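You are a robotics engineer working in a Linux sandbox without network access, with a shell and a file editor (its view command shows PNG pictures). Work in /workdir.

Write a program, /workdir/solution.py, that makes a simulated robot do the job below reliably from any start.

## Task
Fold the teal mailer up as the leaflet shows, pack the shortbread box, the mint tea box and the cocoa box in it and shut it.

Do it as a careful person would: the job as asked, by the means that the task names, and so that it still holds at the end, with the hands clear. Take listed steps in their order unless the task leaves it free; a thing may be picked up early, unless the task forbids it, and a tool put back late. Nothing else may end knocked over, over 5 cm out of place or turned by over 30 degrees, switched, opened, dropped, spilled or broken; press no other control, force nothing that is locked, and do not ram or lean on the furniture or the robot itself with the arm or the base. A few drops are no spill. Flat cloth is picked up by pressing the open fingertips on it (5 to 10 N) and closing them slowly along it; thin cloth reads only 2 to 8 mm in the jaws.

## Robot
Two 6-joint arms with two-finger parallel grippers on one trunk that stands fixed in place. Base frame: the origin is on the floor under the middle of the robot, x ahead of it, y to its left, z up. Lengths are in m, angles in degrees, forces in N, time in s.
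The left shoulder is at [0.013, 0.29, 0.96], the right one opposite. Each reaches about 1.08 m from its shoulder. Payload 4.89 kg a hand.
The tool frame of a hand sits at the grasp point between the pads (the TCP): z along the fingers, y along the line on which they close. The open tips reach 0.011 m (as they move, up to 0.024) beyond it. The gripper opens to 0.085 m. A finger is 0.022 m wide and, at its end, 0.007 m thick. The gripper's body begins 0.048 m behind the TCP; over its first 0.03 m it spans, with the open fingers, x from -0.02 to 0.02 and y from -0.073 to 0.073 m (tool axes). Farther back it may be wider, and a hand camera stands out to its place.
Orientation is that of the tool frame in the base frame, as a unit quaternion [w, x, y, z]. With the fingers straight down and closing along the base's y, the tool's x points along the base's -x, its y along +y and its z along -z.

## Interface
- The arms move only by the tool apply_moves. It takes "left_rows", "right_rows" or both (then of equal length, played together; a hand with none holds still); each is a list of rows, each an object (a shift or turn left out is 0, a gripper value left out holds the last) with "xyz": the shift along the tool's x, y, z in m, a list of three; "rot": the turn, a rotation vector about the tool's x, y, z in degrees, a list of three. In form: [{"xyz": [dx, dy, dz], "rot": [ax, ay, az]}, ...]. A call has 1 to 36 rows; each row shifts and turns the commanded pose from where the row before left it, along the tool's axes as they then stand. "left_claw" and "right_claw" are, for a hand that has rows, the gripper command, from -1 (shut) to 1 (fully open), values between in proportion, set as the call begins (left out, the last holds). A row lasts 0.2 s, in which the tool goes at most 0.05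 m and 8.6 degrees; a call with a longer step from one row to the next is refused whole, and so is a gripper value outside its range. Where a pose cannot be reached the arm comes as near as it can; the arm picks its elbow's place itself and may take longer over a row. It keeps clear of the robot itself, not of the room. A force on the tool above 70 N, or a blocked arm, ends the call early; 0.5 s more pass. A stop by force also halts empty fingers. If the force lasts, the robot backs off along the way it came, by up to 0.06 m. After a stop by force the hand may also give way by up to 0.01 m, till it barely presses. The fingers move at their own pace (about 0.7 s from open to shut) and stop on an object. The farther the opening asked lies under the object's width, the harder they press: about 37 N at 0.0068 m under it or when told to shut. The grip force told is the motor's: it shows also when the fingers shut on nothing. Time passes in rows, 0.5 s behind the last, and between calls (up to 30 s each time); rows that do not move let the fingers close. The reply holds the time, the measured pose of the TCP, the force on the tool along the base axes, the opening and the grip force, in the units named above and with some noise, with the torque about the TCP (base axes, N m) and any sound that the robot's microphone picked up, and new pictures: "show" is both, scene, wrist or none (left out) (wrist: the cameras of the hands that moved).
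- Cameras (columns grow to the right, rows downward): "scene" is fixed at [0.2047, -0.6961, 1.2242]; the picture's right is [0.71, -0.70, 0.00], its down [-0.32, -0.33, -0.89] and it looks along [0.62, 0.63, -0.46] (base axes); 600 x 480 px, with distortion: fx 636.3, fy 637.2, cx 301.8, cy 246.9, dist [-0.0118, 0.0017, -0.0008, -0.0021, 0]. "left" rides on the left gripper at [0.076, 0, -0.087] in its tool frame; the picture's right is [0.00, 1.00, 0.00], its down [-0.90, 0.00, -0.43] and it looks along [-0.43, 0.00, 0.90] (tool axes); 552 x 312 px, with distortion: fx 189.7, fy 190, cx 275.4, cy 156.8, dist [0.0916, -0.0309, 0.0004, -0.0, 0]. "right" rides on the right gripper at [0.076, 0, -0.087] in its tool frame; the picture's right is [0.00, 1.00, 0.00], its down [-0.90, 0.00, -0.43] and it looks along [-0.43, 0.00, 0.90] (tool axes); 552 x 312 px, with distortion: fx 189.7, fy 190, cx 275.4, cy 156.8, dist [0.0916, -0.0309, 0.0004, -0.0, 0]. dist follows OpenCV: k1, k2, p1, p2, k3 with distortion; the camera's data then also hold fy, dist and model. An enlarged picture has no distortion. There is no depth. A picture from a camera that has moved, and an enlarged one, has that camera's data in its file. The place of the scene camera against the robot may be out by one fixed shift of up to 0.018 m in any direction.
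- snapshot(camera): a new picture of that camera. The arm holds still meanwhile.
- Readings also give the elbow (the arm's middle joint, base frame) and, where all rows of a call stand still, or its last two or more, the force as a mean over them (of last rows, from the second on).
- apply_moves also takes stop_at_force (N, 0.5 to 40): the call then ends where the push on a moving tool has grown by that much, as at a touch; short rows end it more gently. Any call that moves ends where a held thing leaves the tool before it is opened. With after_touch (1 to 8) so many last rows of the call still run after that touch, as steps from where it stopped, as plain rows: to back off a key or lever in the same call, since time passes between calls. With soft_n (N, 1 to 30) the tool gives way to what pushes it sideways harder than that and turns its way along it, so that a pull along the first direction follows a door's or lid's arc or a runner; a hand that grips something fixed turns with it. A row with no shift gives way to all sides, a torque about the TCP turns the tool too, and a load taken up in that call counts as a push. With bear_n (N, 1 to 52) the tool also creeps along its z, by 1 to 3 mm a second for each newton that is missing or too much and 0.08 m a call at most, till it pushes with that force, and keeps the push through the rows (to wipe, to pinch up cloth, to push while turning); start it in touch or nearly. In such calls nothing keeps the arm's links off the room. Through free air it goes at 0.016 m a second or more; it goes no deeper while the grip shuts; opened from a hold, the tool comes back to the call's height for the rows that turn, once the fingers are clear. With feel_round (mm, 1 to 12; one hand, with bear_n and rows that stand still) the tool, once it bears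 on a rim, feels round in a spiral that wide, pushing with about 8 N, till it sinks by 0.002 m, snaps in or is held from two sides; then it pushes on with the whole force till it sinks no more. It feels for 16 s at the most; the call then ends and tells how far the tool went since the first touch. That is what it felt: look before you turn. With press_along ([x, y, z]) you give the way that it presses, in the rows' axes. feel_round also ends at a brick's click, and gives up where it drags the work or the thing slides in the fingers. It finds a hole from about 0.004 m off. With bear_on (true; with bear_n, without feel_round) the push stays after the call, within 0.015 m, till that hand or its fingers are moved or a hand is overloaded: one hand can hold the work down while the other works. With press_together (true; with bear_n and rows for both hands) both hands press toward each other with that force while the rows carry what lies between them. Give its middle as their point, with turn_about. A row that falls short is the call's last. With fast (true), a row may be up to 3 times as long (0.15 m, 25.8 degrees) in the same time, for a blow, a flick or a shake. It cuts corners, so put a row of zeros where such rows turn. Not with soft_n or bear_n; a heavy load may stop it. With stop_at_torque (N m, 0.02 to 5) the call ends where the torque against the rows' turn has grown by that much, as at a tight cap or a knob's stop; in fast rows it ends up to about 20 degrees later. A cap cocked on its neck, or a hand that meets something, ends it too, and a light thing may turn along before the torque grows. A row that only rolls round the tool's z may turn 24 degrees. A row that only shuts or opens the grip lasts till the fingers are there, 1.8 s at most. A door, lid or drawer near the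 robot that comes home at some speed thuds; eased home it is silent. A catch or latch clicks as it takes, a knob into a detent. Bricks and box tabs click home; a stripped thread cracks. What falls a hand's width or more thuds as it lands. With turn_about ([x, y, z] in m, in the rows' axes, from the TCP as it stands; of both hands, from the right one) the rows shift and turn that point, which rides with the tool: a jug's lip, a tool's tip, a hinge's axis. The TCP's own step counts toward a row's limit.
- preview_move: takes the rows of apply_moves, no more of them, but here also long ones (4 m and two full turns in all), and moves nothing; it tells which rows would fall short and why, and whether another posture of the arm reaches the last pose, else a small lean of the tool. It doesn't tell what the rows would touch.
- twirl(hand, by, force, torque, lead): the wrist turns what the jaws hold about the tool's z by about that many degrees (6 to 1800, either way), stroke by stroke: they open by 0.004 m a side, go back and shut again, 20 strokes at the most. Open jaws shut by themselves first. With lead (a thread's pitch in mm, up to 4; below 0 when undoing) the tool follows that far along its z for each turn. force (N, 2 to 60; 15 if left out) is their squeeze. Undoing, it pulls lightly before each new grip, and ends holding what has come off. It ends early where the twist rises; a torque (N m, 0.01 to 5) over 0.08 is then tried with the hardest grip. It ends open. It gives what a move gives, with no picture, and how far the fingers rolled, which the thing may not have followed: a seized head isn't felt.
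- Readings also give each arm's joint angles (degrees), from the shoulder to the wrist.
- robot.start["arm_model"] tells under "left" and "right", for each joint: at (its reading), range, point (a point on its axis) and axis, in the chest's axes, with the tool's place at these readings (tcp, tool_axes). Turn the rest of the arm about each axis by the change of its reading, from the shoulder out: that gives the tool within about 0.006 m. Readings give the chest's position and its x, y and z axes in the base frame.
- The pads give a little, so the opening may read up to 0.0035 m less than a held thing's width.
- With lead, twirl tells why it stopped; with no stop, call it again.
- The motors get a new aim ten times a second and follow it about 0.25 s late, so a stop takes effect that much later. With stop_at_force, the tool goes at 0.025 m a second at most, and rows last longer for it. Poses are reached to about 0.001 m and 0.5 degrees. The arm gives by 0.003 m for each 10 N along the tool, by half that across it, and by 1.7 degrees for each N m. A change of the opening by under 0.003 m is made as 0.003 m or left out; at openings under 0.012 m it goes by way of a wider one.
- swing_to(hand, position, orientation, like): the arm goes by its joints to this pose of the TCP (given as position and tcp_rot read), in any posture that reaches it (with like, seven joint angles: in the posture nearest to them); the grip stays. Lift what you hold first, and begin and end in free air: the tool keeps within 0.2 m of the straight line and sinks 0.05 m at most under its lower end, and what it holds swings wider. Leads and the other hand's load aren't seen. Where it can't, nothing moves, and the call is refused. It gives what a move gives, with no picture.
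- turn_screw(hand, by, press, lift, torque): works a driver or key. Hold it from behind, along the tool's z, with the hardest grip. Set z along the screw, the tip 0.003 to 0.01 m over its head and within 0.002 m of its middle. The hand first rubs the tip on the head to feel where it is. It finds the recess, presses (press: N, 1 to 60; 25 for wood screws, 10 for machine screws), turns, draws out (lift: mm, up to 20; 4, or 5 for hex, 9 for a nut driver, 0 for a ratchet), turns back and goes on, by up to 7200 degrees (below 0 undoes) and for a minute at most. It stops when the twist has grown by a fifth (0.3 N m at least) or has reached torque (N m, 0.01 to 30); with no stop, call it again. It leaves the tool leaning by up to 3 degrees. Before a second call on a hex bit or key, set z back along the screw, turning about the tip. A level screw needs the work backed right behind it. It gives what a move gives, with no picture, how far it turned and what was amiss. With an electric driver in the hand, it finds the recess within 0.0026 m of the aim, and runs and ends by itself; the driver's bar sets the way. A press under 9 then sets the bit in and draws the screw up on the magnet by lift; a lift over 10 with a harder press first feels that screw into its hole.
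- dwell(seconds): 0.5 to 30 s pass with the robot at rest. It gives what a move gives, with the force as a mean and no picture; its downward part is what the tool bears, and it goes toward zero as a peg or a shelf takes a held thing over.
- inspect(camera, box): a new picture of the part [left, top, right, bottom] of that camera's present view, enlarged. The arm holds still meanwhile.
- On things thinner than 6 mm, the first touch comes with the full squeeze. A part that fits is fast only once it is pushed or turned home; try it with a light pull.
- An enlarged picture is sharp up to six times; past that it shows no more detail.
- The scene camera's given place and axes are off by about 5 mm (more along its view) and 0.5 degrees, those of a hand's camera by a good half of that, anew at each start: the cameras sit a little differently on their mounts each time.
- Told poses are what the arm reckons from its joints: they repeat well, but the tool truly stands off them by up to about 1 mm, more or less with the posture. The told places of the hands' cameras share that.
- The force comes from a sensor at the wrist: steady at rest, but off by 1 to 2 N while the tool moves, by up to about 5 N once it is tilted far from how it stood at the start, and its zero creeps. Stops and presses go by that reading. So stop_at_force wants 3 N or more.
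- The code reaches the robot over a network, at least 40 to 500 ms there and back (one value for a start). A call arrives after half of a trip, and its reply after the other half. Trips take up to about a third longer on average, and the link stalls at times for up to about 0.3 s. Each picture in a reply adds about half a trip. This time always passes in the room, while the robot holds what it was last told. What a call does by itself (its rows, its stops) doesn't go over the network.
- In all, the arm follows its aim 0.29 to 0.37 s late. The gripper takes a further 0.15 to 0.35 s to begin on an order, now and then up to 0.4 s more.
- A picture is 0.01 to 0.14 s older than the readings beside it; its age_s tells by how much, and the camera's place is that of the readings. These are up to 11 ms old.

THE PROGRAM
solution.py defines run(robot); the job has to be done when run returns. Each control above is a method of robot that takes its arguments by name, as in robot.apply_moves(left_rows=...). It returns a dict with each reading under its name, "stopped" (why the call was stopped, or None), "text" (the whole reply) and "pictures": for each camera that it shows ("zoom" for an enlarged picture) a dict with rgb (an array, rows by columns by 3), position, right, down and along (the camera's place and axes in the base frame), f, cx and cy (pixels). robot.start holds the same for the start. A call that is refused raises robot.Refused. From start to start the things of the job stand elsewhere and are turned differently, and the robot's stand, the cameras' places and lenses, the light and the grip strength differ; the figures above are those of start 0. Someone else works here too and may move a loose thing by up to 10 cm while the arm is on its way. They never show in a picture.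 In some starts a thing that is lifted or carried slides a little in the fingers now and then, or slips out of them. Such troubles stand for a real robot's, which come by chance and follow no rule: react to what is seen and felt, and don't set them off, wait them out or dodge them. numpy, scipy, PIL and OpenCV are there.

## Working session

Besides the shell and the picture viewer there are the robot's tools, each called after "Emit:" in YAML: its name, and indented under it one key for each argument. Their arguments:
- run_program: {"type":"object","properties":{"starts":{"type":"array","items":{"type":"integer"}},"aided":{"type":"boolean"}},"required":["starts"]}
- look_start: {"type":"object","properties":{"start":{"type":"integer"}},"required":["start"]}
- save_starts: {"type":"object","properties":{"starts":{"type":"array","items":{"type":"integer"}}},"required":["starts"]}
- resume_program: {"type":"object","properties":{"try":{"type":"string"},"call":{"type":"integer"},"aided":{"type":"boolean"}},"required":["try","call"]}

Start 0 reads:
time_s: 0.0
left_position: [0.5521, 0.0973, 1.0351]
left_tcp_rot: [0.0, 0.0, 1.0, 0.0]
left_ft_force: [0.0, 0.0, 0.0]
left_wrist_torque: [0.0, 0.0, 0.0]
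left_grip_width: 0.0852
left_grasp_force: 0.0
left_joint angles: [20.1, 12.7, 0.0, 91.7, 104.4, 90.0, 20.1]
left_elbow: [0.1449, 0.381, 1.3751]
right_position: [0.5268, -0.2985, 1.0412]
right_tcp_rot: [0.0, 0.0, 1.0, 0.0]
right_ft_force: [0.0, 0.0, 0.0]
right_wrist_torque: [0.0, 0.0, 0.0]
right_grip_width: 0.0852
right_grasp_force: 0.1
right_joint angles: [-1.6, -2.1, 0.0, 107.1, 105.0, 90.0, -1.6]
right_elbow: [0.0448, -0.413, 1.3851]
chest position: [-0.0, -0.0002, 0.9599]
chest axes: [[1.0, 0.0, 0.0], [0.0, 1.0, 0.0], [0.0, 0.0, 1.0]]
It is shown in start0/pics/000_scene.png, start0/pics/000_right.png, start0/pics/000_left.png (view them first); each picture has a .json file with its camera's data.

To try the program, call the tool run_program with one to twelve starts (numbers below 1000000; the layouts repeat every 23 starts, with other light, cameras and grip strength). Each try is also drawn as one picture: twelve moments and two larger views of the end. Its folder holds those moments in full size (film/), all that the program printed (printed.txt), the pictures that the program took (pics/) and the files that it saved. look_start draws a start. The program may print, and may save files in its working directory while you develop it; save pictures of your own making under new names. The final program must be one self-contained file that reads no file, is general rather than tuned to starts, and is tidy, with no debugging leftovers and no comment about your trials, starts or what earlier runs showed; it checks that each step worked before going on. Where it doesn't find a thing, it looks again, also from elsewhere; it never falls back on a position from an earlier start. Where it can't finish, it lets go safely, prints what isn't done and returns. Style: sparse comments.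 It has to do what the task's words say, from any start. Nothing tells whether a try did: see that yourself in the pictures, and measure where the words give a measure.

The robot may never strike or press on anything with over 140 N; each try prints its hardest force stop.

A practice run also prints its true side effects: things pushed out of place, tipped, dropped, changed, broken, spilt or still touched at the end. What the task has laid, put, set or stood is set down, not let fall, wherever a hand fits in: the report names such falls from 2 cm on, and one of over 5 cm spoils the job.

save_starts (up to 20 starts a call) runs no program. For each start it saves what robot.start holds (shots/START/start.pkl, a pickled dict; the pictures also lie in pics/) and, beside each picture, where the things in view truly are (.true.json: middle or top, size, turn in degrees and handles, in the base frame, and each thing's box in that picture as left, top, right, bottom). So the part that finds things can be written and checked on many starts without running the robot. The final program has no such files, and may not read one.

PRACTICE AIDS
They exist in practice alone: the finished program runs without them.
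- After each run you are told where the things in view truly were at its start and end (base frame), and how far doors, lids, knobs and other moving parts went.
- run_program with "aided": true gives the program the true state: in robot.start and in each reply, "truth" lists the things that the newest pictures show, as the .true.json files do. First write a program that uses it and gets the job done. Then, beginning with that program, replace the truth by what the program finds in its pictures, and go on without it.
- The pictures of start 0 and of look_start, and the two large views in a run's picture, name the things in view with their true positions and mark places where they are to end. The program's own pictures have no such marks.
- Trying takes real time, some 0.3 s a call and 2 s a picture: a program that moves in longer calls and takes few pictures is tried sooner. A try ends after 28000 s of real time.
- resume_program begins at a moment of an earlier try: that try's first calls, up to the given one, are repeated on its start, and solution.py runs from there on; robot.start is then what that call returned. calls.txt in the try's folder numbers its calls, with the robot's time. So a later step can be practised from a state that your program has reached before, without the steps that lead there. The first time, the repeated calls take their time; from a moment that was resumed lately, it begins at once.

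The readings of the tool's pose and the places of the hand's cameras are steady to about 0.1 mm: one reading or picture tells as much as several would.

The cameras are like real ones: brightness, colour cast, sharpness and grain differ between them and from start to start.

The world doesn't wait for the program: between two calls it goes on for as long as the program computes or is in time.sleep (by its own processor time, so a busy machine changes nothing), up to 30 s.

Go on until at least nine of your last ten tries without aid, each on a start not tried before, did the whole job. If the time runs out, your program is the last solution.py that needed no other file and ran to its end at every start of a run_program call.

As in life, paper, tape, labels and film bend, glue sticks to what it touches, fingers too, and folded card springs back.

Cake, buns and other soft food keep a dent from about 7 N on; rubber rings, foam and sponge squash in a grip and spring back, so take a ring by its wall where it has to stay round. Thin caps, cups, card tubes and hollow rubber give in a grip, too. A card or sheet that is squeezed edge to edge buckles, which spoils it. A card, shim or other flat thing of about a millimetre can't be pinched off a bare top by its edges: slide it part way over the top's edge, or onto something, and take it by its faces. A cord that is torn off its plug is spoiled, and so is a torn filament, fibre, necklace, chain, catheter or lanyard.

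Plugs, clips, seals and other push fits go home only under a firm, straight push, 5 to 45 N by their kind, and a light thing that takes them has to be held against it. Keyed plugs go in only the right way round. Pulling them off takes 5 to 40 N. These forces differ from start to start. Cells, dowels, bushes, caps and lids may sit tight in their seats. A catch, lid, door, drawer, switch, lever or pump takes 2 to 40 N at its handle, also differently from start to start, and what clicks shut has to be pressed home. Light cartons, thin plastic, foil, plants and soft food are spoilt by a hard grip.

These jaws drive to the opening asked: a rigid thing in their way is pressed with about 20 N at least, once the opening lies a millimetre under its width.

```bash
cd /workdir; ls -laR . | head -50; cat start0/pics/*.json; nproc; free -g; python3 -V
```

```text
.:
total 16
drwxr-xr-x  4 agent agent 4096 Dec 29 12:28 .
drwxr-xr-x 22 root  root  4096 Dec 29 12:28 ..
drwxr-xr-x  2 agent agent 4096 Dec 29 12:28 pics
drwxr-xr-x  3 agent agent 4096 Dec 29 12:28 start0

./pics:
total 8
drwxr-xr-x 2 agent agent 4096 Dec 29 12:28 .
drwxr-xr-x 4 agent agent 4096 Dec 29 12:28 ..

./start0:
total 12
drwxr-xr-x 3 agent agent 4096 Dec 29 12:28 .
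drwxr-xr-x 4 agent agent 4096 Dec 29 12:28 ..
drwxr-xr-x 2 agent agent 4096 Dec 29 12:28 pics

./start0/pics:
total 976
drwxr-xr-x 2 agent agent   4096 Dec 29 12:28 .
drwxr-xr-x 3 agent agent   4096 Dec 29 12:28 ..
-rw-r--r-- 1 agent agent    271 Jan  1  1970 000_left.json
-rw-r--r-- 1 agent agent 271530 Jan  1  1970 000_left.png
-rw-r--r-- 1 agent agent    267 Jan  1  1970 000_right.json
-rw-r--r-- 1 agent agent 268261 Jan  1  1970 000_right.png
-rw-r--r-- 1 agent agent    277 Jan  1  1970 000_scene.json
-rw-r--r-- 1 agent agent 433582 Jan  1  1970 000_scene.png
{"position": [0.4754, 0.0972, 1.1222], "right": [-0.0007, 1.0, 0.0002], "down": [0.9024, 0.0006, 0.4308], "along": [0.4308, 0.0004, -0.9024], "f": 189.7, "cx": 275.4, "cy": 156.8, "fy": 190.0, "dist": [0.0916, -0.0309, 0.0004, -0.0, 0], "model": "radial", "age_s": 0.044}{"position": [0.45, -0.2992, 1.128], "right": [-0.0008, 1.0, 0.0014], "down": [0.9024, 0.0001, 0.431], "along": [0.431, 0.0017, -0.9024], "f": 189.7, "cx": 275.4, "cy": 156.8, "fy": 190.0, "dist": [0.0916, -0.0309, 0.0004, -0.0, 0], "model": "radial", "age_s": 0.046}{"position": [0.2047, -0.6961, 1.2242], "right": [0.7144, -0.6997, 0.0], "down": [-0.3219, -0.3287, -0.8879], "along": [0.6213, 0.6343, -0.46], "f": 636.3, "cx": 301.8, "cy": 246.9, "fy": 637.2, "dist": [-0.0118, 0.0017, -0.0008, -0.0021, 0], "model": "radial", "age_s": 0.095}2
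               total        used        free      shared  buff/cache   available
Mem:               3           0           3           0           0           3
Swap:              0           0           0
Python 3.13.15
```

View /workdir/start0/pics/000_scene.png

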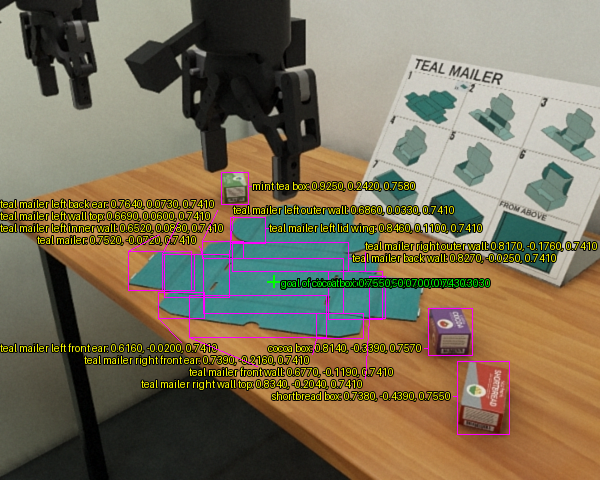

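View /workdir/start0/pics/000_left.png

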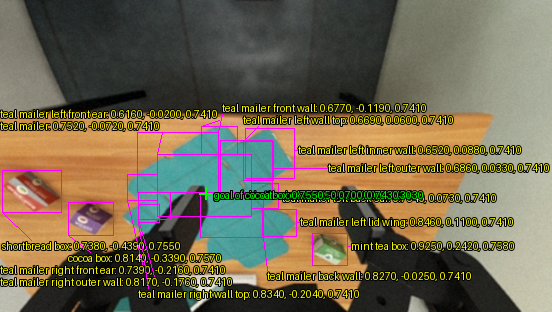

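View /workdir/start0/pics/000_right.png

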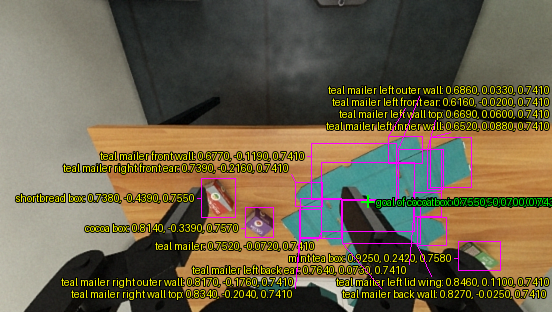

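Emit:
save_starts:
  starts: [0,1,2,3,4,5,6,7,8,9,10,11,12,13,14,15,16,17,18,19]

```text
shots/0: start.pkl, pics/000_scene.true.json, pics/000_right.true.json, pics/000_left.true.json
shots/1: start.pkl, pics/000_scene.true.json, pics/000_right.true.json, pics/000_left.true.json
shots/2: start.pkl, pics/000_scene.true.json, pics/000_right.true.json, pics/000_left.true.json
shots/3: start.pkl, pics/000_scene.true.json, pics/000_right.true.json, pics/000_left.true.json
shots/4: start.pkl, pics/000_scene.true.json, pics/000_right.true.json, pics/000_left.true.json
shots/5: start.pkl, pics/000_scene.true.json, pics/000_right.true.json, pics/000_left.true.json
shots/6: start.pkl, pics/000_scene.true.json, pics/000_right.true.json, pics/000_left.true.json
shots/7: start.pkl, pics/000_scene.true.json, pics/000_right.true.json, pics/000_left.true.json
shots/8: start.pkl, pics/000_scene.true.json, pics/000_right.true.json, pics/000_left.true.json
shots/9: start.pkl, pics/000_scene.true.json, pics/000_right.true.json, pics/000_left.true.json
shots/10: start.pkl, pics/000_scene.true.json, pics/000_right.true.json, pics/000_left.true.json
shots/11: start.pkl, pics/000_scene.true.json, pics/000_right.true.json, pics/000_left.true.json
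shots/12: start.pkl, pics/000_scene.true.json, pics/000_right.true.json, pics/000_left.true.json
shots/13: start.pkl, pics/000_scene.true.json, pics/000_right.true.json, pics/000_left.true.json
shots/14: start.pkl, pics/000_scene.true.json, pics/000_right.true.json, pics/000_left.true.json
shots/15: start.pkl, pics/000_scene.true.json, pics/000_right.true.json, pics/000_left.true.json
shots/16: start.pkl, pics/000_scene.true.json, pics/000_right.true.json, pics/000_left.true.json
shots/17: start.pkl, pics/000_scene.true.json, pics/000_right.true.json, pics/000_left.true.json
shots/18: start.pkl, pics/000_scene.true.json, pics/000_right.true.json, pics/000_left.true.json
shots/19: start.pkl, pics/000_scene.true.json, pics/000_right.true.json, pics/000_left.true.json
```

```bash
cd /workdir; ls shots/0 shots/0/pics; python3 -c "
import json,pickle
d=json.load(open('shots/0/pics/000_scene.true.json'))
print(type(d))
for t in (d if isinstance(d,list) else d.items()): print(t)
s=pickle.load(open('shots/0/start.pkl','rb'))
for k,v in s.items():
    if k!='pictures': print(k,':',v)
print({k:{a:b for a,b in v.items() if a!='rgb'} for k,v in s['pictures'].items()})
"; pip list 2>/dev/null
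```

```text
shots/0:
pics
start.pkl

shots/0/pics:
000_left.json
000_left.png
000_left.true.json
000_right.json
000_right.png
000_right.true.json
000_scene.json
000_scene.png
000_scene.true.json
<class 'dict'>
('time_s', 0.0)
('things', [{'name': 'teal mailer', 'centre': [0.752, -0.072, 0.741], 'size': [0.186, 0.118, 0.003], 'yaw': -58.0, 'tilt': 0, 'foot_top_z': [0.74, 0.743], 'box': [203, 258, 343, 313]}, {'name': 'shortbread box', 'centre': [0.738, -0.439, 0.755], 'size': [0.08, 0.045, 0.03], 'yaw': -154.0, 'tilt': 0, 'foot_top_z': [0.74, 0.77], 'box': [457, 361, 509, 434]}, {'name': 'teal mailer inside', 'top': [0.755, -0.07, 0.743], 'size': [0.142, 0.091], 'yaw': -58.0}, {'name': 'mint tea box', 'centre': [0.925, 0.242, 0.758], 'size': [0.075, 0.045, 0.036], 'yaw': 56.0, 'tilt': 0, 'foot_top_z': [0.74, 0.776], 'box': [221, 172, 248, 204]}, {'name': 'cocoa box', 'centre': [0.814, -0.339, 0.757], 'size': [0.06, 0.042, 0.034], 'yaw': -134.0, 'tilt': 0, 'foot_top_z': [0.74, 0.774], 'box': [428, 308, 472, 355]}, {'name': 'teal mailer left inner wall', 'centre': [0.652, 0.088, 0.741], 'handles': [[0.64, 0.106, 0.741]], 'moves': 'turns', 'axis': [0.85, 0.53, 0.0], 'pivot': [0.667, 0.063, 0.741], 'now': 0.0, 'shut_open': [90.0, 0.0], 'box': [128, 251, 191, 290]}, {'name': 'teal mailer left wall top', 'centre': [0.669, 0.06, 0.741], 'moves': 'turns', 'axis': [0.85, 0.53, 0.0], 'pivot': [0.671, 0.057, 0.741], 'now': 0.0, 'shut_open': [90.0, 0.0], 'box': [162, 254, 194, 290]}, {'name': 'teal mailer left front ear', 'centre': [0.616, -0.02, 0.741], 'handles': [[0.608, 0.0, 0.741]], 'moves': 'turns', 'axis': [0.85, 0.53, 0.0], 'pivot': [0.628, -0.043, 0.741], 'now': -0.0, 'shut_open': [90.0, 0.0], 'box': [158, 292, 204, 318]}, {'name': 'teal mailer left outer wall', 'centre': [0.686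, 0.033, 0.741], 'moves': 'turns', 'axis': [0.85, 0.53, 0.0], 'pivot': [0.702, 0.007, 0.741], 'now': -0.0, 'shut_open': [90.0, 0.0], 'box': [164, 254, 229, 297]}, {'name': 'teal mailer left back ear', 'centre': [0.764, 0.073, 0.741], 'handles': [[0.749, 0.089, 0.741]], 'moves': 'turns', 'axis': [0.85, 0.53, 0.0], 'pivot': [0.779, 0.052, 0.741], 'now': 0.0, 'shut_open': [90.0, 0.0], 'box': [202, 241, 243, 258]}, {'name': 'teal mailer right front ear', 'centre': [0.739, -0.216, 0.741], 'handles': [[0.754, -0.232, 0.741]], 'moves': 'turns', 'axis': [-0.85, -0.53, 0.0], 'pivot': [0.724, -0.195, 0.741], 'now': -0.0, 'shut_open': [90.0, 0.0], 'box': [316, 313, 363, 338]}, {'name': 'teal mailer front wall', 'centre': [0.677, -0.119, 0.741], 'moves': 'turns', 'axis': [-0.53, 0.85, 0.0], 'pivot': [0.702, -0.103, 0.741], 'now': 0.0, 'shut_open': [90.0, 0.0], 'box': [189, 295, 326, 337]}, {'name': 'teal mailer left lid wing', 'centre': [0.846, 0.11, 0.741], 'handles': [[0.846, 0.134, 0.741]], 'moves': 'turns', 'axis': [0.85, 0.53, 0.0], 'pivot': [0.855, 0.09, 0.741], 'now': 0.0, 'shut_open': [90.0, 0.0], 'box': [230, 217, 265, 243]}, {'name': 'teal mailer back wall', 'centre': [0.827, -0.025, 0.741], 'moves': 'turns', 'axis': [0.53, -0.85, 0.0], 'pivot': [0.802, -0.04, 0.741], 'now': -0.0, 'shut_open': [90.0, 0.0], 'box': [232, 242, 348, 271]}, {'name': 'teal mailer right outer wall', 'centre': [0.817, -0.176, 0.741], 'moves': 'turns', 'axis': [-0.85, -0.53, 0.0], 'pivot': [0.801, -0.151, 0.741], 'now': -0.0, 'shut_open': [90.0, 0.0], 'box': [328, 271, 382, 319]}, {'name': 'teal mailer right wall top', 'centre': [0.834, -0.204, 0.741], 'moves': 'turns', 'axis': [-0.85, -0.53, 0.0], 'pivot': [0.832, -0.201, 0.741], 'now': 0.0, 'shut_open': [90.0, 0.0], 'box': [369, 276, 385, 318]}])
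stopped : None
text : time_s: 0.0
left_position: [0.5521, 0.0973, 1.0351]
left_tcp_rot: [0.0, 0.0, 1.0, 0.0]
left_ft_force: [0.0, 0.0, 0.0]
left_wrist_torque: [0.0, 0.0, 0.0]
left_grip_width: 0.0852
left_grasp_force: 0.0
left_joint angles: [20.1, 12.7, 0.0, 91.7, 104.4, 90.0, 20.1]
left_elbow: [0.1449, 0.381, 1.3751]
right_position: [0.5268, -0.2985, 1.0412]
right_tcp_rot: [0.0, 0.0, 1.0, 0.0]
right_ft_force: [0.0, 0.0, 0.0]
right_wrist_torque: [0.0, 0.0, 0.0]
right_grip_width: 0.0852
right_grasp_force: 0.1
right_joint angles: [-1.6, -2.1, 0.0, 107.1, 105.0, 90.0, -1.6]
right_elbow: [0.0448, -0.413, 1.3851]
chest position: [-0.0, -0.0002, 0.9599]
chest axes: [[1.0, 0.0, 0.0], [0.0, 1.0, 0.0], [0.0, 0.0, 1.0]]
time_s : 0.0
left_position : [0.5521, 0.0973, 1.0351]
left_tcp_rot : [0.0, 0.0, 1.0, 0.0]
left_ft_force : [0.0, 0.0, 0.0]
left_wrist_torque : [0.0, 0.0, 0.0]
left_grip_width : 0.0852
left_grasp_force : 0.0
left_joint angles : [20.1, 12.7, 0.0, 91.7, 104.4, 90.0, 20.1]
left_elbow : [0.1449, 0.381, 1.3751]
right_position : [0.5268, -0.2985, 1.0412]
right_tcp_rot : [0.0, 0.0, 1.0, 0.0]
right_ft_force : [0.0, 0.0, 0.0]
right_wrist_torque : [0.0, 0.0, 0.0]
right_grip_width : 0.0852
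right_grasp_force : 0.1
right_joint angles : [-1.6, -2.1, 0.0, 107.1, 105.0, 90.0, -1.6]
right_elbow : [0.0448, -0.413, 1.3851]
chest position : [-0.0, -0.0002, 0.9599]
chest axes : [[1.0, 0.0, 0.0], [0.0, 1.0, 0.0], [0.0, 0.0, 1.0]]
arm_model : {'left': {'at': [20.08, 12.68, 0.0, 91.74, 104.43, 89.97, 20.07], 'range': [[-170.0, 170.0], [-95.0, 112.0], [0.0, 0.0], [2.0, 164.0], [-66.0, 273.0], [-170.0, 170.0], [-175.0, 175.0]], 'point': [[0.06, 0.42, 0.0], [0.0126, 0.2904, 0.0], [0.0126, 0.2904, 0.0], [0.1452, 0.3814, 0.4146], [0.5018, 0.251, 0.317], [0.4582, 0.1318, 0.317], [0.5521, 0.0974, 0.217]], 'axis': [[0.0, 0.0, -1.0], [0.3433, 0.9392, 0.0], [0.0, 0.0, 0.0], [0.3433, 0.9392, 0.0], [-0.3433, -0.9392, 0.0], [0.9392, -0.3433, 0.0001], [0.0001, 0.0005, 1.0]], 'slides': [False, False, False, False, False, False, False], 'tcp': [0.5521, 0.0973, 0.075], 'tool_axes': [[-1.0, 0.0001, 0.0001], [0.0001, 1.0, -0.0005], [-0.0001, -0.0005, -1.0]]}, 'right': {'at': [-1.55, -2.08, 0.0, 107.1, 105.03, 89.96, -1.55], 'range': [[-170.0, 170.0], [-95.0, 112.0], [0.0, 0.0], [2.0, 164.0], [-66.0, 273.0], [-170.0, 170.0], [-175.0, 175.0]], 'point': [[0.06, -0.42, 0.0], [0.0637, -0.2821, 0.0], [0.0637, -0.2821, 0.0], [0.0447, -0.4126, 0.4247], [0.4232, -0.4228, 0.3232], [0.4267, -0.2959, 0.3232], [0.5267, -0.2985, 0.2232]], 'axis': [[0.0, 0.0, 1.0], [0.0271, 0.9996, 0.0], [0.0, 0.0, 0.0], [0.0271, 0.9996, 0.0], [-0.0271, -0.9996, 0.0], [-0.9996, 0.0271, -0.0002], [0.0003, 0.0007, -1.0]], 'slides': [False, False, False, False, False, False, False], 'tcp': [0.5267, -0.2984, 0.0811], 'tool_axes': [[-1.0, 0.0, -0.0003], [0.0, 1.0, 0.0007], [0.0003, 0.0007, -1.0]]}}
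{'scene': {'position': array([ 0.2047, -0.6961,  1.2242]), 'right': array([ 0.7144, -0.6997,  0.    ]), 'down': array([-0.3219, -0.3287, -0.8879]), 'along': array([ 0.6213,  0.6343, -0.46  ]), 'f': 636.3, 'cx': 301.8, 'cy': 246.9, 'fy': 637.2, 'dist': array([-0.0118,  0.0017, -0.0008, -0.0021,  0.    ]), 'model': 'radial', 'age_s': 0.095}, 'right': {'position': array([ 0.45  , -0.2992,  1.128 ]), 'right': array([-8.0e-04,  1.0e+00,  1.4e-03]), 'down': array([9.024e-01, 1.000e-04, 4.310e-01]), 'along': array([ 0.431 ,  0.0017, -0.9024]), 'f': 189.7, 'cx': 275.4, 'cy': 156.8, 'fy': 190.0, 'dist': array([ 0.0916, -0.0309,  0.0004, -0.    ,  0.    ]), 'model': 'radial', 'age_s': 0.046}, 'left': {'position': array([0.4754, 0.0972, 1.1222]), 'right': array([-7.e-04,  1.e+00,  2.e-04]), 'down': array([9.024e-01, 6.000e-04, 4.308e-01]), 'along': array([ 4.308e-01,  4.000e-04, -9.024e-01]), 'f': 189.7, 'cx': 275.4, 'cy': 156.8, 'fy': 190.0, 'dist': array([ 0.0916, -0.0309,  0.0004, -0.    ,  0.    ]), 'model': 'radial', 'age_s': 0.044}}
```

```bash
cd /workdir; python3 -c "
import json,pickle
for s in range(20):
    T={}
    for c in ['scene','left','right']:
        for t in json.load(open(f'shots/{s}/pics/000_{c}.true.json'))['things']: T[t['name']]=t
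    st=pickle.load(open(f'shots/{s}/start.pkl','rb'))
    print(s,st['left_position'],st['right_position'],st['chest position'],st['pictures']['scene']['position'])
    for n in T:
        t=T[n]
        if 'moves' not in t: print('   ',n,t.get('centre',t.get('top')),t.get('size'),t.get('yaw'))
    if s==3:
        print([n for n in T])
"; python3 -c "import cv2,scipy,numpy,PIL;print(cv2.__version__,scipy.__version__,numpy.__version__)"; python3 -c "import mujoco"; python3 -c "import matplotlib"
```

```text
0 [0.5521, 0.0973, 1.0351] [0.5268, -0.2985, 1.0412] [-0.0, -0.0002, 0.9599] [ 0.2047 -0.6961  1.2242]
    teal mailer [0.752, -0.072, 0.741] [0.186, 0.118, 0.003] -58.0
    shortbread box [0.738, -0.439, 0.755] [0.08, 0.045, 0.03] -154.0
    teal mailer inside [0.755, -0.07, 0.743] [0.142, 0.091] -58.0
    mint tea box [0.925, 0.242, 0.758] [0.075, 0.045, 0.036] 56.0
    cocoa box [0.814, -0.339, 0.757] [0.06, 0.042, 0.034] -134.0
1 [0.5531, 0.0898, 1.0599] [0.6216, -0.4339, 1.0345] [-0.0002, 0.0001, 0.96] [0.6231 0.4683 1.5544]
    teal mailer [0.755, -0.148, 0.741] [0.186, 0.118, 0.003] -29.0
    shortbread box [0.874, -0.361, 0.755] [0.08, 0.045, 0.03] 68.0
    teal mailer inside [0.757, -0.144, 0.743] [0.142, 0.091] -29.0
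    mint tea box [0.69, 0.2, 0.758] [0.075, 0.045, 0.036] 140.0
    cocoa box [1.007, -0.381, 0.757] [0.06, 0.042, 0.034] 23.0
2 [0.6441, 0.0601, 0.9728] [0.5215, -0.359, 1.0211] [-0.0001, -0.0001, 0.9599] [ 0.2767 -0.7964  1.1445]
    teal mailer [0.763, -0.119, 0.741] [0.186, 0.118, 0.003] -63.0
    shortbread box [0.813, -0.49, 0.755] [0.08, 0.045, 0.03] -58.0
    teal mailer inside [0.766, -0.117, 0.743] [0.142, 0.091] -63.0
    mint tea box [0.931, 0.173, 0.758] [0.075, 0.045, 0.036] 128.0
    cocoa box [0.816, -0.381, 0.757] [0.06, 0.042, 0.034] 5.0
3 [0.6209, 0.1829, 1.0334] [0.663, -0.3687, 0.9757] [-0.0, -0.0, 0.9597] [ 0.6052 -0.8875  1.1984]
    teal mailer [0.763, -0.088, 0.741] [0.186, 0.118, 0.003] -95.0
    shortbread box [0.899, -0.443, 0.755] [0.08, 0.045, 0.03] -106.0
    teal mailer inside [0.767, -0.088, 0.743] [0.142, 0.091] -95.0
    mint tea box [0.939, 0.235, 0.758] [0.075, 0.045, 0.036] 176.0
    cocoa box [1.045, -0.369, 0.757] [0.06, 0.042, 0.034] 88.0
['teal mailer', 'shortbread box', 'teal mailer inside', 'mint tea box', 'cocoa box', 'teal mailer right inner wall', 'teal mailer right wall top', 'teal mailer right front ear', 'teal mailer right outer wall', 'teal mailer right back ear', 'teal mailer left front ear', 'teal mailer left inner wall', 'teal mailer left wall top', 'teal mailer left outer wall', 'teal mailer front wall', 'teal mailer right lid wing']
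4 [0.6446, 0.0966, 0.9872] [0.4962, -0.4227, 1.0577] [0.0, 0.0001, 0.96] [ 0.168  -0.8215  1.1253]
    teal mailer [0.864, -0.104, 0.741] [0.186, 0.118, 0.003] 127.0
    shortbread box [0.666, -0.47, 0.755] [0.08, 0.045, 0.03] 80.0
    teal mailer inside [0.861, -0.107, 0.743] [0.142, 0.091] 127.0
    mint tea box [0.907, 0.116, 0.758] [0.075, 0.045, 0.036] -88.0
    cocoa box [0.867, -0.406, 0.757] [0.06, 0.042, 0.034] 103.0
5 [0.5428, 0.1395, 1.0788] [0.5159, -0.412, 1.0821] [0.0001, -0.0001, 0.9599] [ 0.3047 -0.7454  1.2527]
    teal mailer [0.777, -0.161, 0.741] [0.186, 0.118, 0.003] -2.0
    shortbread box [0.935, -0.372, 0.755] [0.08, 0.045, 0.03] -171.0
    teal mailer inside [0.777, -0.157, 0.743] [0.142, 0.091] -2.0
    mint tea box [0.88, 0.201, 0.758] [0.075, 0.045, 0.036] 144.0
    cocoa box [0.797, -0.382, 0.757] [0.06, 0.042, 0.034] -166.0
6 [0.5443, 0.1338, 1.0576] [0.5005, -0.3761, 0.981] [-0.0, -0.0, 0.9598] [0.2375 0.4817 1.2196]
    teal mailer [0.728, -0.143, 0.741] [0.186, 0.118, 0.003] -71.0
    shortbread box [0.92, -0.362, 0.755] [0.08, 0.045, 0.03] 163.0
    teal mailer inside [0.732, -0.142, 0.743] [0.142, 0.091] -71.0
    mint tea box [0.911, 0.204, 0.758] [0.075, 0.045, 0.036] -107.0
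    cocoa box [0.755, -0.406, 0.757] [0.06, 0.042, 0.034] -32.0
7 [0.5267, 0.1917, 1.0407] [0.6281, -0.3639, 1.0381] [0.0, -0.0, 0.9601] [ 0.2893 -0.7225  1.2008]
    teal mailer [0.7, -0.032, 0.741] [0.186, 0.118, 0.003] -81.0
    shortbread box [0.877, -0.239, 0.755] [0.08, 0.045, 0.03] 35.0
    teal mailer inside [0.704, -0.031, 0.743] [0.142, 0.091] -81.0
    mint tea box [0.773, 0.308, 0.758] [0.075, 0.045, 0.036] 13.0
    cocoa box [0.953, -0.346, 0.757] [0.06, 0.042, 0.034] -113.0
8 [0.6138, 0.1146, 1.0689] [0.5944, -0.4214, 1.0764] [0.0001, -0.0, 0.96] [ 0.424  -0.9147  1.1576]
    teal mailer [0.766, -0.25, 0.741] [0.186, 0.118, 0.003] -62.0
    shortbread box [0.749, -0.477, 0.755] [0.08, 0.045, 0.03] 170.0
    teal mailer inside [0.769, -0.248, 0.743] [0.142, 0.091] -62.0
    mint tea box [0.839, 0.257, 0.758] [0.075, 0.045, 0.036] -38.0
    cocoa box [0.983, -0.348, 0.757] [0.06, 0.042, 0.034] 75.0
9 [0.5515, 0.0983, 1.0524] [0.5738, -0.3927, 0.9854] [0.0001, -0.0, 0.9599] [ 0.5383 -0.8935  1.242 ]
    teal mailer [0.735, -0.183, 0.741] [0.186, 0.118, 0.003] 107.0
    shortbread box [0.722, -0.429, 0.755] [0.08, 0.045, 0.03] 161.0
    teal mailer inside [0.732, -0.184, 0.743] [0.142, 0.091] 107.0
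    mint tea box [0.846, 0.077, 0.758] [0.075, 0.045, 0.036] -36.0
    cocoa box [0.951, -0.381, 0.757] [0.06, 0.042, 0.034] 152.0
10 [0.5392, 0.1537, 1.0585] [0.585, -0.3301, 1.0745] [0.0001, -0.0001, 0.9598] [0.153  0.5129 1.0891]
    teal mailer [0.749, -0.034, 0.741] [0.186, 0.118, 0.003] -104.0
    shortbread box [0.964, -0.442, 0.755] [0.08, 0.045, 0.03] -15.0
    teal mailer inside [0.753, -0.035, 0.743] [0.142, 0.091] -104.0
    mint tea box [0.855, 0.222, 0.758] [0.075, 0.045, 0.036] 72.0
    cocoa box [0.816, -0.327, 0.757] [0.06, 0.042, 0.034] 82.0
11 [0.6851, 0.2678, 1.0502] [0.6319, -0.2914, 1.0487] [-0.0001, 0.0001, 0.96] [ 0.609  -0.8619  1.2428]
    teal mailer [0.775, -0.03, 0.741] [0.186, 0.118, 0.003] -140.0
    shortbread box [0.801, -0.342, 0.755] [0.08, 0.045, 0.03] -152.0
    teal mailer inside [0.778, -0.033, 0.743] [0.142, 0.091] -140.0
    mint tea box [0.839, 0.232, 0.758] [0.075, 0.045, 0.036] -80.0
    cocoa box [0.934, -0.412, 0.757] [0.06, 0.042, 0.034] -135.0
12 [0.5462, 0.1269, 1.0144] [0.6329, -0.3672, 1.0331] [-0.0001, 0.0, 0.9601] [ 0.2925 -0.7859  1.0754]
    teal mailer [0.75, -0.165, 0.741] [0.186, 0.118, 0.003] -2.0
    shortbread box [0.824, -0.378, 0.755] [0.08, 0.045, 0.03] -123.0
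    teal mailer inside [0.75, -0.161, 0.743] [0.142, 0.091] -2.0
    mint tea box [0.946, 0.099, 0.758] [0.075, 0.045, 0.036] 71.0
    cocoa box [1.006, -0.364, 0.757] [0.06, 0.042, 0.034] -66.0
13 [0.6088, 0.1155, 1.0287] [0.5187, -0.3449, 1.0291] [-0.0001, -0.0, 0.9601] [ 0.1985 -0.7033  1.1251]
    teal mailer [0.84, -0.057, 0.741] [0.186, 0.118, 0.003] 89.0
    shortbread box [0.925, -0.351, 0.755] [0.08, 0.045, 0.03] 73.0
    teal mailer inside [0.836, -0.057, 0.743] [0.142, 0.091] 89.0
    mint tea box [1.001, 0.193, 0.758] [0.075, 0.045, 0.036] -64.0
    cocoa box [0.665, -0.282, 0.757] [0.06, 0.042, 0.034] -165.0
14 [0.5464, 0.125, 1.0281] [0.5872, -0.5187, 1.077] [-0.0, -0.0, 0.9599] [ 0.3602 -0.8943  1.1226]
    teal mailer [0.683, -0.176, 0.741] [0.186, 0.118, 0.003] -113.0
    shortbread box [0.72, -0.406, 0.755] [0.08, 0.045, 0.03] 42.0
    teal mailer inside [0.687, -0.178, 0.743] [0.142, 0.091] -113.0
    mint tea box [0.96, 0.175, 0.758] [0.075, 0.045, 0.036] -144.0
    cocoa box [0.86, -0.431, 0.757] [0.06, 0.042, 0.034] -46.0
15 [0.5869, 0.141, 0.9896] [0.5211, -0.403, 1.0069] [-0.0001, 0.0, 0.96] [ 0.2543 -0.8591  1.0661]
    teal mailer [0.678, -0.146, 0.741] [0.186, 0.118, 0.003] -78.0
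    shortbread box [0.931, -0.444, 0.755] [0.08, 0.045, 0.03] -47.0
    teal mailer inside [0.682, -0.145, 0.743] [0.142, 0.091] -78.0
    mint tea box [0.925, 0.164, 0.758] [0.075, 0.045, 0.036] -79.0
    cocoa box [0.924, -0.301, 0.757] [0.06, 0.042, 0.034] 23.0
16 [0.667, 0.15, 1.019] [0.5912, -0.4665, 1.0645] [-0.0, -0.0, 0.9601] [ 0.5357 -0.8861  1.2499]
    teal mailer [0.746, -0.184, 0.741] [0.186, 0.118, 0.003] 36.0
    shortbread box [0.782, -0.44, 0.755] [0.08, 0.045, 0.03] 122.0
    teal mailer inside [0.744, -0.181, 0.743] [0.142, 0.091] 36.0
    mint tea box [0.914, 0.12, 0.758] [0.075, 0.045, 0.036] -88.0
    cocoa box [0.968, -0.314, 0.757] [0.06, 0.042, 0.034] 21.0
17 [0.5195, 0.2103, 1.0715] [0.5404, -0.346, 0.9761] [-0.0001, -0.0001, 0.96] [ 0.2461 -0.7021  1.0586]
    teal mailer [0.8, -0.004, 0.741] [0.186, 0.118, 0.003] 146.0
    shortbread box [0.927, -0.258, 0.755] [0.08, 0.045, 0.03] 99.0
    teal mailer inside [0.798, -0.007, 0.743] [0.142, 0.091] 146.0
    mint tea box [0.896, 0.199, 0.758] [0.075, 0.045, 0.036] 1.0
    cocoa box [0.798, -0.326, 0.757] [0.06, 0.042, 0.034] -37.0
18 [0.5335, 0.1713, 1.0547] [0.6102, -0.3365, 0.9828] [-0.0001, -0.0003, 0.96] [ 0.3732 -0.8019  1.062 ]
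    teal mailer [0.736, -0.063, 0.741] [0.186, 0.118, 0.003] -65.0
    shortbread box [1.002, -0.323, 0.755] [0.08, 0.045, 0.03] 83.0
    teal mailer inside [0.74, -0.062, 0.743] [0.142, 0.091] -65.0
    mint tea box [0.978, 0.244, 0.758] [0.075, 0.045, 0.036] -76.0
    cocoa box [0.828, -0.35, 0.757] [0.06, 0.042, 0.034] 100.0
19 [0.5355, 0.1656, 1.0487] [0.6312, -0.3921, 1.0476] [-0.0, 0.0001, 0.9601] [ 0.1961 -0.7074  1.0526]
    teal mailer [0.722, -0.105, 0.741] [0.186, 0.118, 0.003] -92.0
    shortbread box [0.722, -0.377, 0.755] [0.08, 0.045, 0.03] -18.0
    teal mailer inside [0.726, -0.106, 0.743] [0.142, 0.091] -92.0
    mint tea box [0.832, 0.192, 0.758] [0.075, 0.045, 0.036] 29.0
    cocoa box [0.965, -0.348, 0.757] [0.06, 0.042, 0.034] -90.0
4.12.0 1.16.1 2.3.5Traceback (most recent call last):
  File "<string>", line 1, in <module>
    import matplotlib
ModuleNotFoundError: No module named 'matplotlib'
```

```bash
cd /workdir; mkdir -p v; python3 -c "
from PIL import Image
W=Image.new('RGB',(1800,1440))
for i in range(9):
    W.paste(Image.open(f'shots/{i}/pics/000_scene.png'),(600*(i%3),480*(i//3)))
W.save('v/m.png')
"
```

```text
(no output)
```

View /workdir/v/m.png

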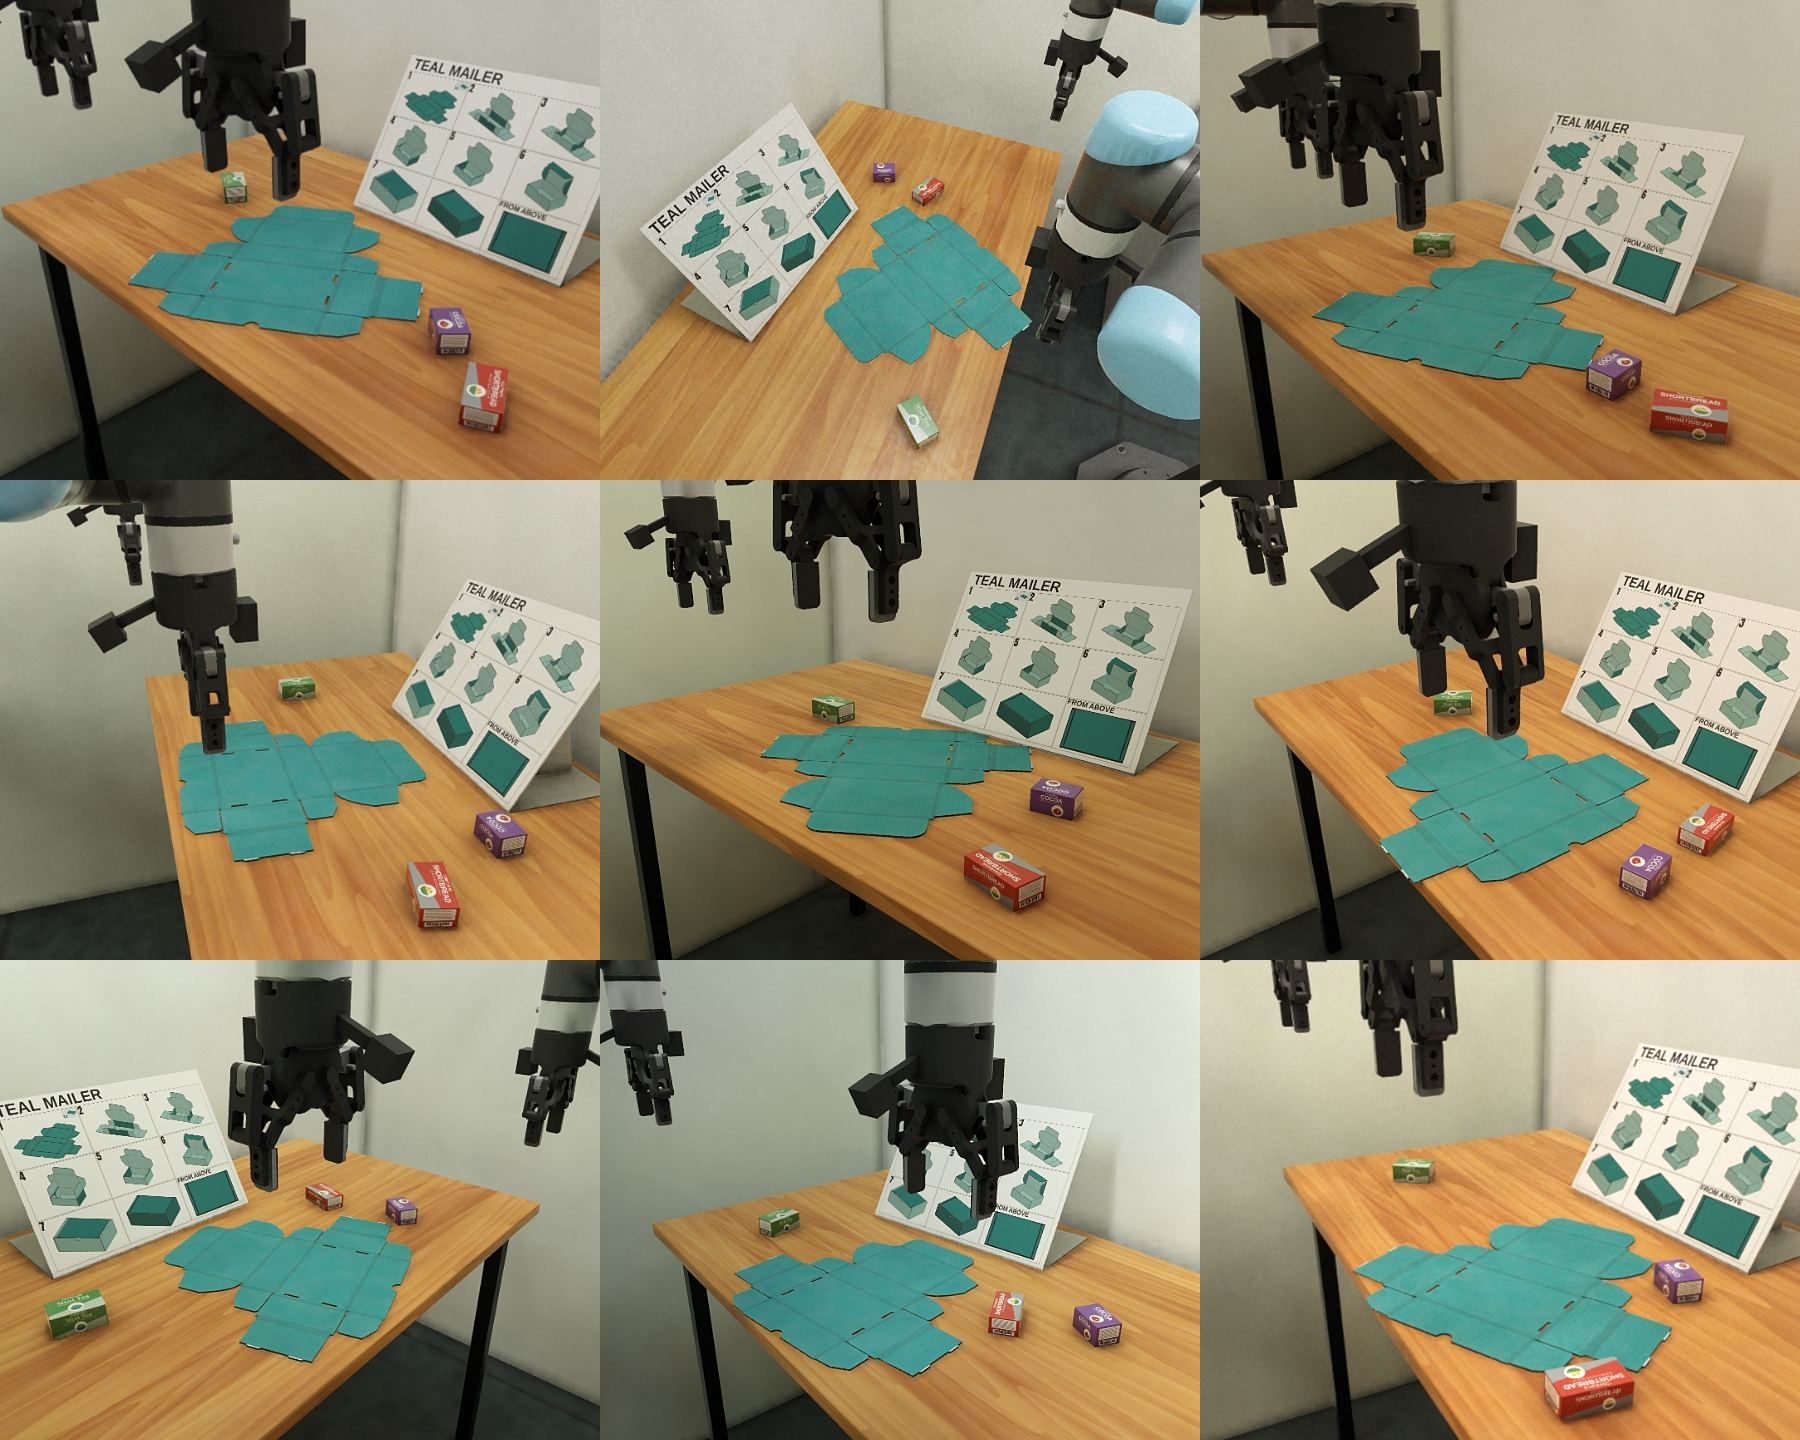

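Emit:
run_program:
  starts: [4]
  aided: true

```text
start 4: the program ran to its end; ended at 6 s after 10 calls; force stops 0; side effects: none; picture: runs/002_start4/film.png
truly, at the start (base frame, m): teal mailer middle [0.864, -0.104, 0.741], turned 127.0 degrees; shortbread box middle [0.666, -0.47, 0.755], turned 80.0 degrees; teal mailer inside top [0.861, -0.107, 0.743], turned 127.0 degrees; mint tea box middle [0.907, 0.116, 0.758], turned -88.0 degrees; cocoa box middle [0.867, -0.406, 0.757], turned 103.0 degrees; teal mailer right inner wall middle [0.751, 0.046, 0.742], turned to 0.0 degrees (shut 90.0, open 0.0); teal mailer right wall top middle [0.77, 0.02, 0.742], turned to 0.0 degrees (shut 90.0, open 0.0); teal mailer right outer wall middle [0.79, -0.006, 0.742], turned to 0.0 degrees (shut 90.0, open 0.0); teal mailer right back ear middle [0.725, -0.064, 0.741], turned to 0.0 degrees (shut 90.0, open 0.0); teal mailer right lid wing middle [0.661, -0.128, 0.742], turned to 0.0 degrees (shut 90.0, open 0.0); teal mailer right front ear middle [0.864, 0.041, 0.741], turned to -0.0 degrees (shut 90.0, open 0.0); teal mailer back wall middle [0.794, -0.158, 0.741], turned to -0.0 degrees (shut 90.0, open 0.0); teal mailer tuck flap middle [0.658, -0.26, 0.741], turned to 0.0 degrees (shut 90.0, open 0.0); teal mailer lid middle [0.724, -0.21, 0.741], turned to -0.0 degrees (shut 90.0, open 0.0); teal mailer front wall middle [0.935, -0.051, 0.741], turned to 0.0 degrees (shut 90.0, open 0.0); teal mailer left lid wing middle [0.786, -0.293, 0.741], turned to 0.0 degrees (shut 90.0, open 0.0)
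truly, at the end (base frame, m): teal mailer middle [0.864, -0.104, 0.741], turned 127.0 degrees; shortbread box middle [0.666, -0.47, 0.755], turned 80.0 degrees; teal mailer inside top [0.861, -0.107, 0.743], turned 127.0 degrees; mint tea box middle [0.907, 0.116, 0.758], turned -88.0 degrees; cocoa box middle [0.867, -0.406, 0.757], turned 103.0 degrees; teal mailer right inner wall middle [0.751, 0.046, 0.742], turned to 0.0 degrees (shut 90.0, open 0.0); teal mailer right wall top middle [0.77, 0.02, 0.742], turned to 0.0 degrees (shut 90.0, open 0.0); teal mailer right outer wall middle [0.79, -0.006, 0.742], turned to 0.0 degrees (shut 90.0, open 0.0); teal mailer right back ear middle [0.725, -0.064, 0.741], turned to 0.0 degrees (shut 90.0, open 0.0); teal mailer right lid wing middle [0.661, -0.128, 0.742], turned to 0.0 degrees (shut 90.0, open 0.0); teal mailer right front ear middle [0.864, 0.041, 0.741], turned to -0.0 degrees (shut 90.0, open 0.0); teal mailer back wall middle [0.794, -0.158, 0.741], turned to -0.0 degrees (shut 90.0, open 0.0); teal mailer tuck flap middle [0.658, -0.26, 0.741], turned to 0.0 degrees (shut 90.0, open 0.0); teal mailer lid middle [0.724, -0.21, 0.741], turned to -0.0 degrees (shut 90.0, open 0.0); teal mailer front wall middle [0.935, -0.051, 0.741], turned to 0.0 degrees (shut 90.0, open 0.0); teal mailer left lid wing middle [0.786, -0.293, 0.741], turned to 0.0 degrees (shut 90.0, open 0.0)
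truly, parts that move: teal mailer right inner wall turns from 90 (shut) to 0 (open) degrees: 0 at the start, 0 to 0 on the way, 0 at the end; teal mailer right wall top turns from 90 (shut) to 0 (open) degrees: 0 at the start, 0 to 0 on the way, 0 at the end; teal mailer right outer wall turns from 90 (shut) to 0 (open) degrees: 0 at the start, 0 to 0 on the way, 0 at the end; teal mailer right back ear turns from 90 (shut) to 0 (open) degrees: 0 at the start, 0 to 0 on the way, 0 at the end; teal mailer right lid wing turns from 90 (shut) to 0 (open) degrees: 0 at the start, 0 to 0 on the way, 0 at the end; teal mailer right front ear turns from 90 (shut) to 0 (open) degrees: -0 at the start, -0 to -0 on the way, -0 at the end; teal mailer back wall turns from 90 (shut) to 0 (open) degrees: -0 at the start, -0 to -0 on the way, -0 at the end; teal mailer tuck flap turns from 90 (shut) to 0 (open) degrees: 0 at the start, 0 to 0 on the way, 0 at the end
: [0.751, 0.046, 0.742], 'handles': [[0.738, 0.063, 0.742]], 'moves': 'turns', 'axis': [0.8, 0.6, 0.0], 'pivot': [0.769, 0.023, 0.742], 'now': 0.0, 'shut_open': [90.0, 0.0]}, {'name': 'teal mailer right wall top', 'centre': [0.77, 0.02, 0.742], 'moves': 'turns', 'axis': [0.8, 0.6, 0.0], 'pivot': [0.773, 0.017, 0.742], 'now': 0.0, 'shut_open': [90.0, 0.0]}, {'name': 'teal mailer right outer wall', 'centre': [0.79, -0.006, 0.742], 'moves': 'turns', 'axis': [0.8, 0.6, 0.0], 'pivot': [0.808, -0.03, 0.741], 'now': 0.0, 'shut_open': [90.0, 0.0]}, {'name': 'teal mailer right back ear', 'centre': [0.725, -0.064, 0.741], 'handles': [[0.715, -0.045, 0.741]], 'moves': 'turns', 'axis': [0.8, 0.6, 0.0], 'pivot': [0.739, -0.086, 0.741], 'now': 0.0, 'shut_open': [90.0, 0.0]}, {'name': 'teal mailer right lid wing', 'centre': [0.661, -0.128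, 0.742], 'handles': [[0.639, -0.119, 0.742]], 'moves': 'turns', 'axis': [0.8, 0.6, 0.0], 'pivot': [0.676, -0.143, 0.741], 'now': 0.0, 'shut_open': [90.0, 0.0]}, {'name': 'teal mailer right front ear', 'centre': [0.864, 0.041, 0.741], 'handles': [[0.848, 0.055, 0.741]], 'moves': 'turns', 'axis': [0.8, 0.6, 0.0], 'pivot': [0.881, 0.021, 0.741], 'now': -0.0, 'shut_open': [90.0, 0.0]}, {'name': 'teal mailer back wall', 'centre': [0.794, -0.158, 0.741], 'moves': 'turns', 'axis': [-0.6, 0.8, 0.0], 'pivot': [0.817, -0.14, 0.741], 'now': -0.0, 'shut_open': [90.0, 0.0]}, {'name': 'teal mailer tuck flap', 'centre': [0.658, -0.26, 0.741], 'handles': [[0.644, -0.271, 0.741]], 'moves': 'turns', 'axis': [-0.6, 0.8, 0.0], 'pivot': [0.679, -0.244, 0.741], 'now': 0.0, 'shut_open': [90.0, 0.0]}, {'name': 'teal mailer lid', 'centre': [0.724, -0.21, 0.741], 'moves': 'turns', 'axis': [-0.6, 0.8, 0.0], 'pivot': [0.77, -0.175, 0.741], 'now': -0.0, 'shut_open': [90.0, 0.0]}, {'name': 'teal mailer front wall', 'centre': [0.935, -0.051, 0.741], 'moves': 'turns', 'axis': [0.6, -0.8, 0.0], 'pivot': [0.911, -0.069, 0.741], 'now': 0.0, 'shut_open': [90.0, 0.0]}, {'name': 'teal mailer left lid wing', 'centre': [0.786, -0.293, 0.741], 'handles': [[0.788, -0.317, 0.741]], 'moves': 'turns', 'axis': [-0.8, -0.6, 0.0], 'pivot': [0.775, -0.274, 0.741], 'now': 0.0, 'shut_open': [90.0, 0.0]}]
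(479, 600, 3)
(479, 600, 3)
(479, 600, 3)
(479, 600, 3)
(479, 600, 3)
(479, 600, 3)
(479, 600, 3)
(479, 600, 3)
(479, 600, 3)
(479, 600, 3)
2.13 times; it has an f, cx and cy of its own
dict_keys(['stopped', 'text', '2.13 times; it has an f, cx and cy of its own', 'truth', 'pictures'])
```

```bash
cd /workdir; ls runs/002_start4 runs/002_start4/*/; cat runs/002_start4/calls.txt; head -c 1200 runs/002_start4/printed.txt; python3 -c "
from PIL import Image
import glob
fs=sorted(glob.glob('runs/002_start4/pics/*zoom*.png'))
W=Image.new('RGB',(1800,1440))
for i in range(9):
    W.paste(Image.open(fs[i]),(600*(i%3),480*(i//3)))
W.save('v/m.png')
"
```

```text
runs/002_start4:
calls.txt
film
film.png
pics
printed.txt
solution.py

runs/002_start4/film/:
00_0s.png
01_0s.png
02_0s.png
03_5s.png
04_5s.png
05_5s.png
06_5s.png
07_5s.png
08_5s.png
09_6s.png
10_6s.png
11_6s.png

runs/002_start4/pics/:
000_left.json
000_left.png
000_right.json
000_right.png
000_scene.json
000_scene.png
001_zoom.json
001_zoom.png
002_zoom.json
002_zoom.png
003_zoom.json
003_zoom.png
004_zoom.json
004_zoom.png
005_zoom.json
005_zoom.png
006_zoom.json
006_zoom.png
007_zoom.json
007_zoom.png
008_zoom.json
008_zoom.png
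009_zoom.json
009_zoom.png
010_zoom.json
010_zoom.png
1 0.2 s inspect
2 0.8 s inspect
3 1.4 s inspect
4 1.9 s inspect
5 2.5 s inspect
6 3.0 s inspect
7 3.6 s inspect
8 4.1 s inspect
9 4.6 s inspect
10 5.2 s inspect
['Refused', '__class__', '__delattr__', '__dict__', '__dir__', '__doc__', '__eq__', '__firstlineno__', '__format__', '__ge__', '__getattr__', '__getattribute__', '__getstate__', '__gt__', '__hash__', '__init__', '__init_subclass__', '__le__', '__lt__', '__module__', '__ne__', '__new__', '__reduce__', '__reduce_ex__', '__repr__', '__setattr__', '__sizeof__', '__static_attributes__', '__str__', '__subclasshook__', '__weakref__', '_answer', '_n', 'start']
[{'name': 'teal mailer', 'centre': [0.864, -0.104, 0.741], 'size': [0.186, 0.118, 0.003], 'yaw': 127.0, 'tilt': 0, 'foot_top_z': [0.74, 0.743]}, {'name': 'shortbread box', 'centre': [0.666, -0.47, 0.755], 'size': [0.08, 0.045, 0.03], 'yaw': 80.0, 'tilt': 0, 'foot_top_z': [0.74, 0.77]}, {'name': 'teal mailer inside', 'top': [0.861, -0.107, 0.743], 'size': [0.142, 0.091], 'yaw': 127.0}, {'name': 'mint tea box', 'centre': [0.907, 0.116, 0.758], 'size': [0.075, 0.045, 0.036], 'yaw': -88.0, 'tilt': 0, 'foot_top_z': [0.74, 0.776]}, {'name': 'cocoa box', 'centre': [0.867, -0.406, 0.757], 'size': [0.06, 0.042, 0.034], 'yaw': 103.0, 'tilt': 0, 'foot_top_z': [0.74, 0.774]}, {'name': 'teal mailer right inner wall', 'centre': [0.751, 0.046, 0.74
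```

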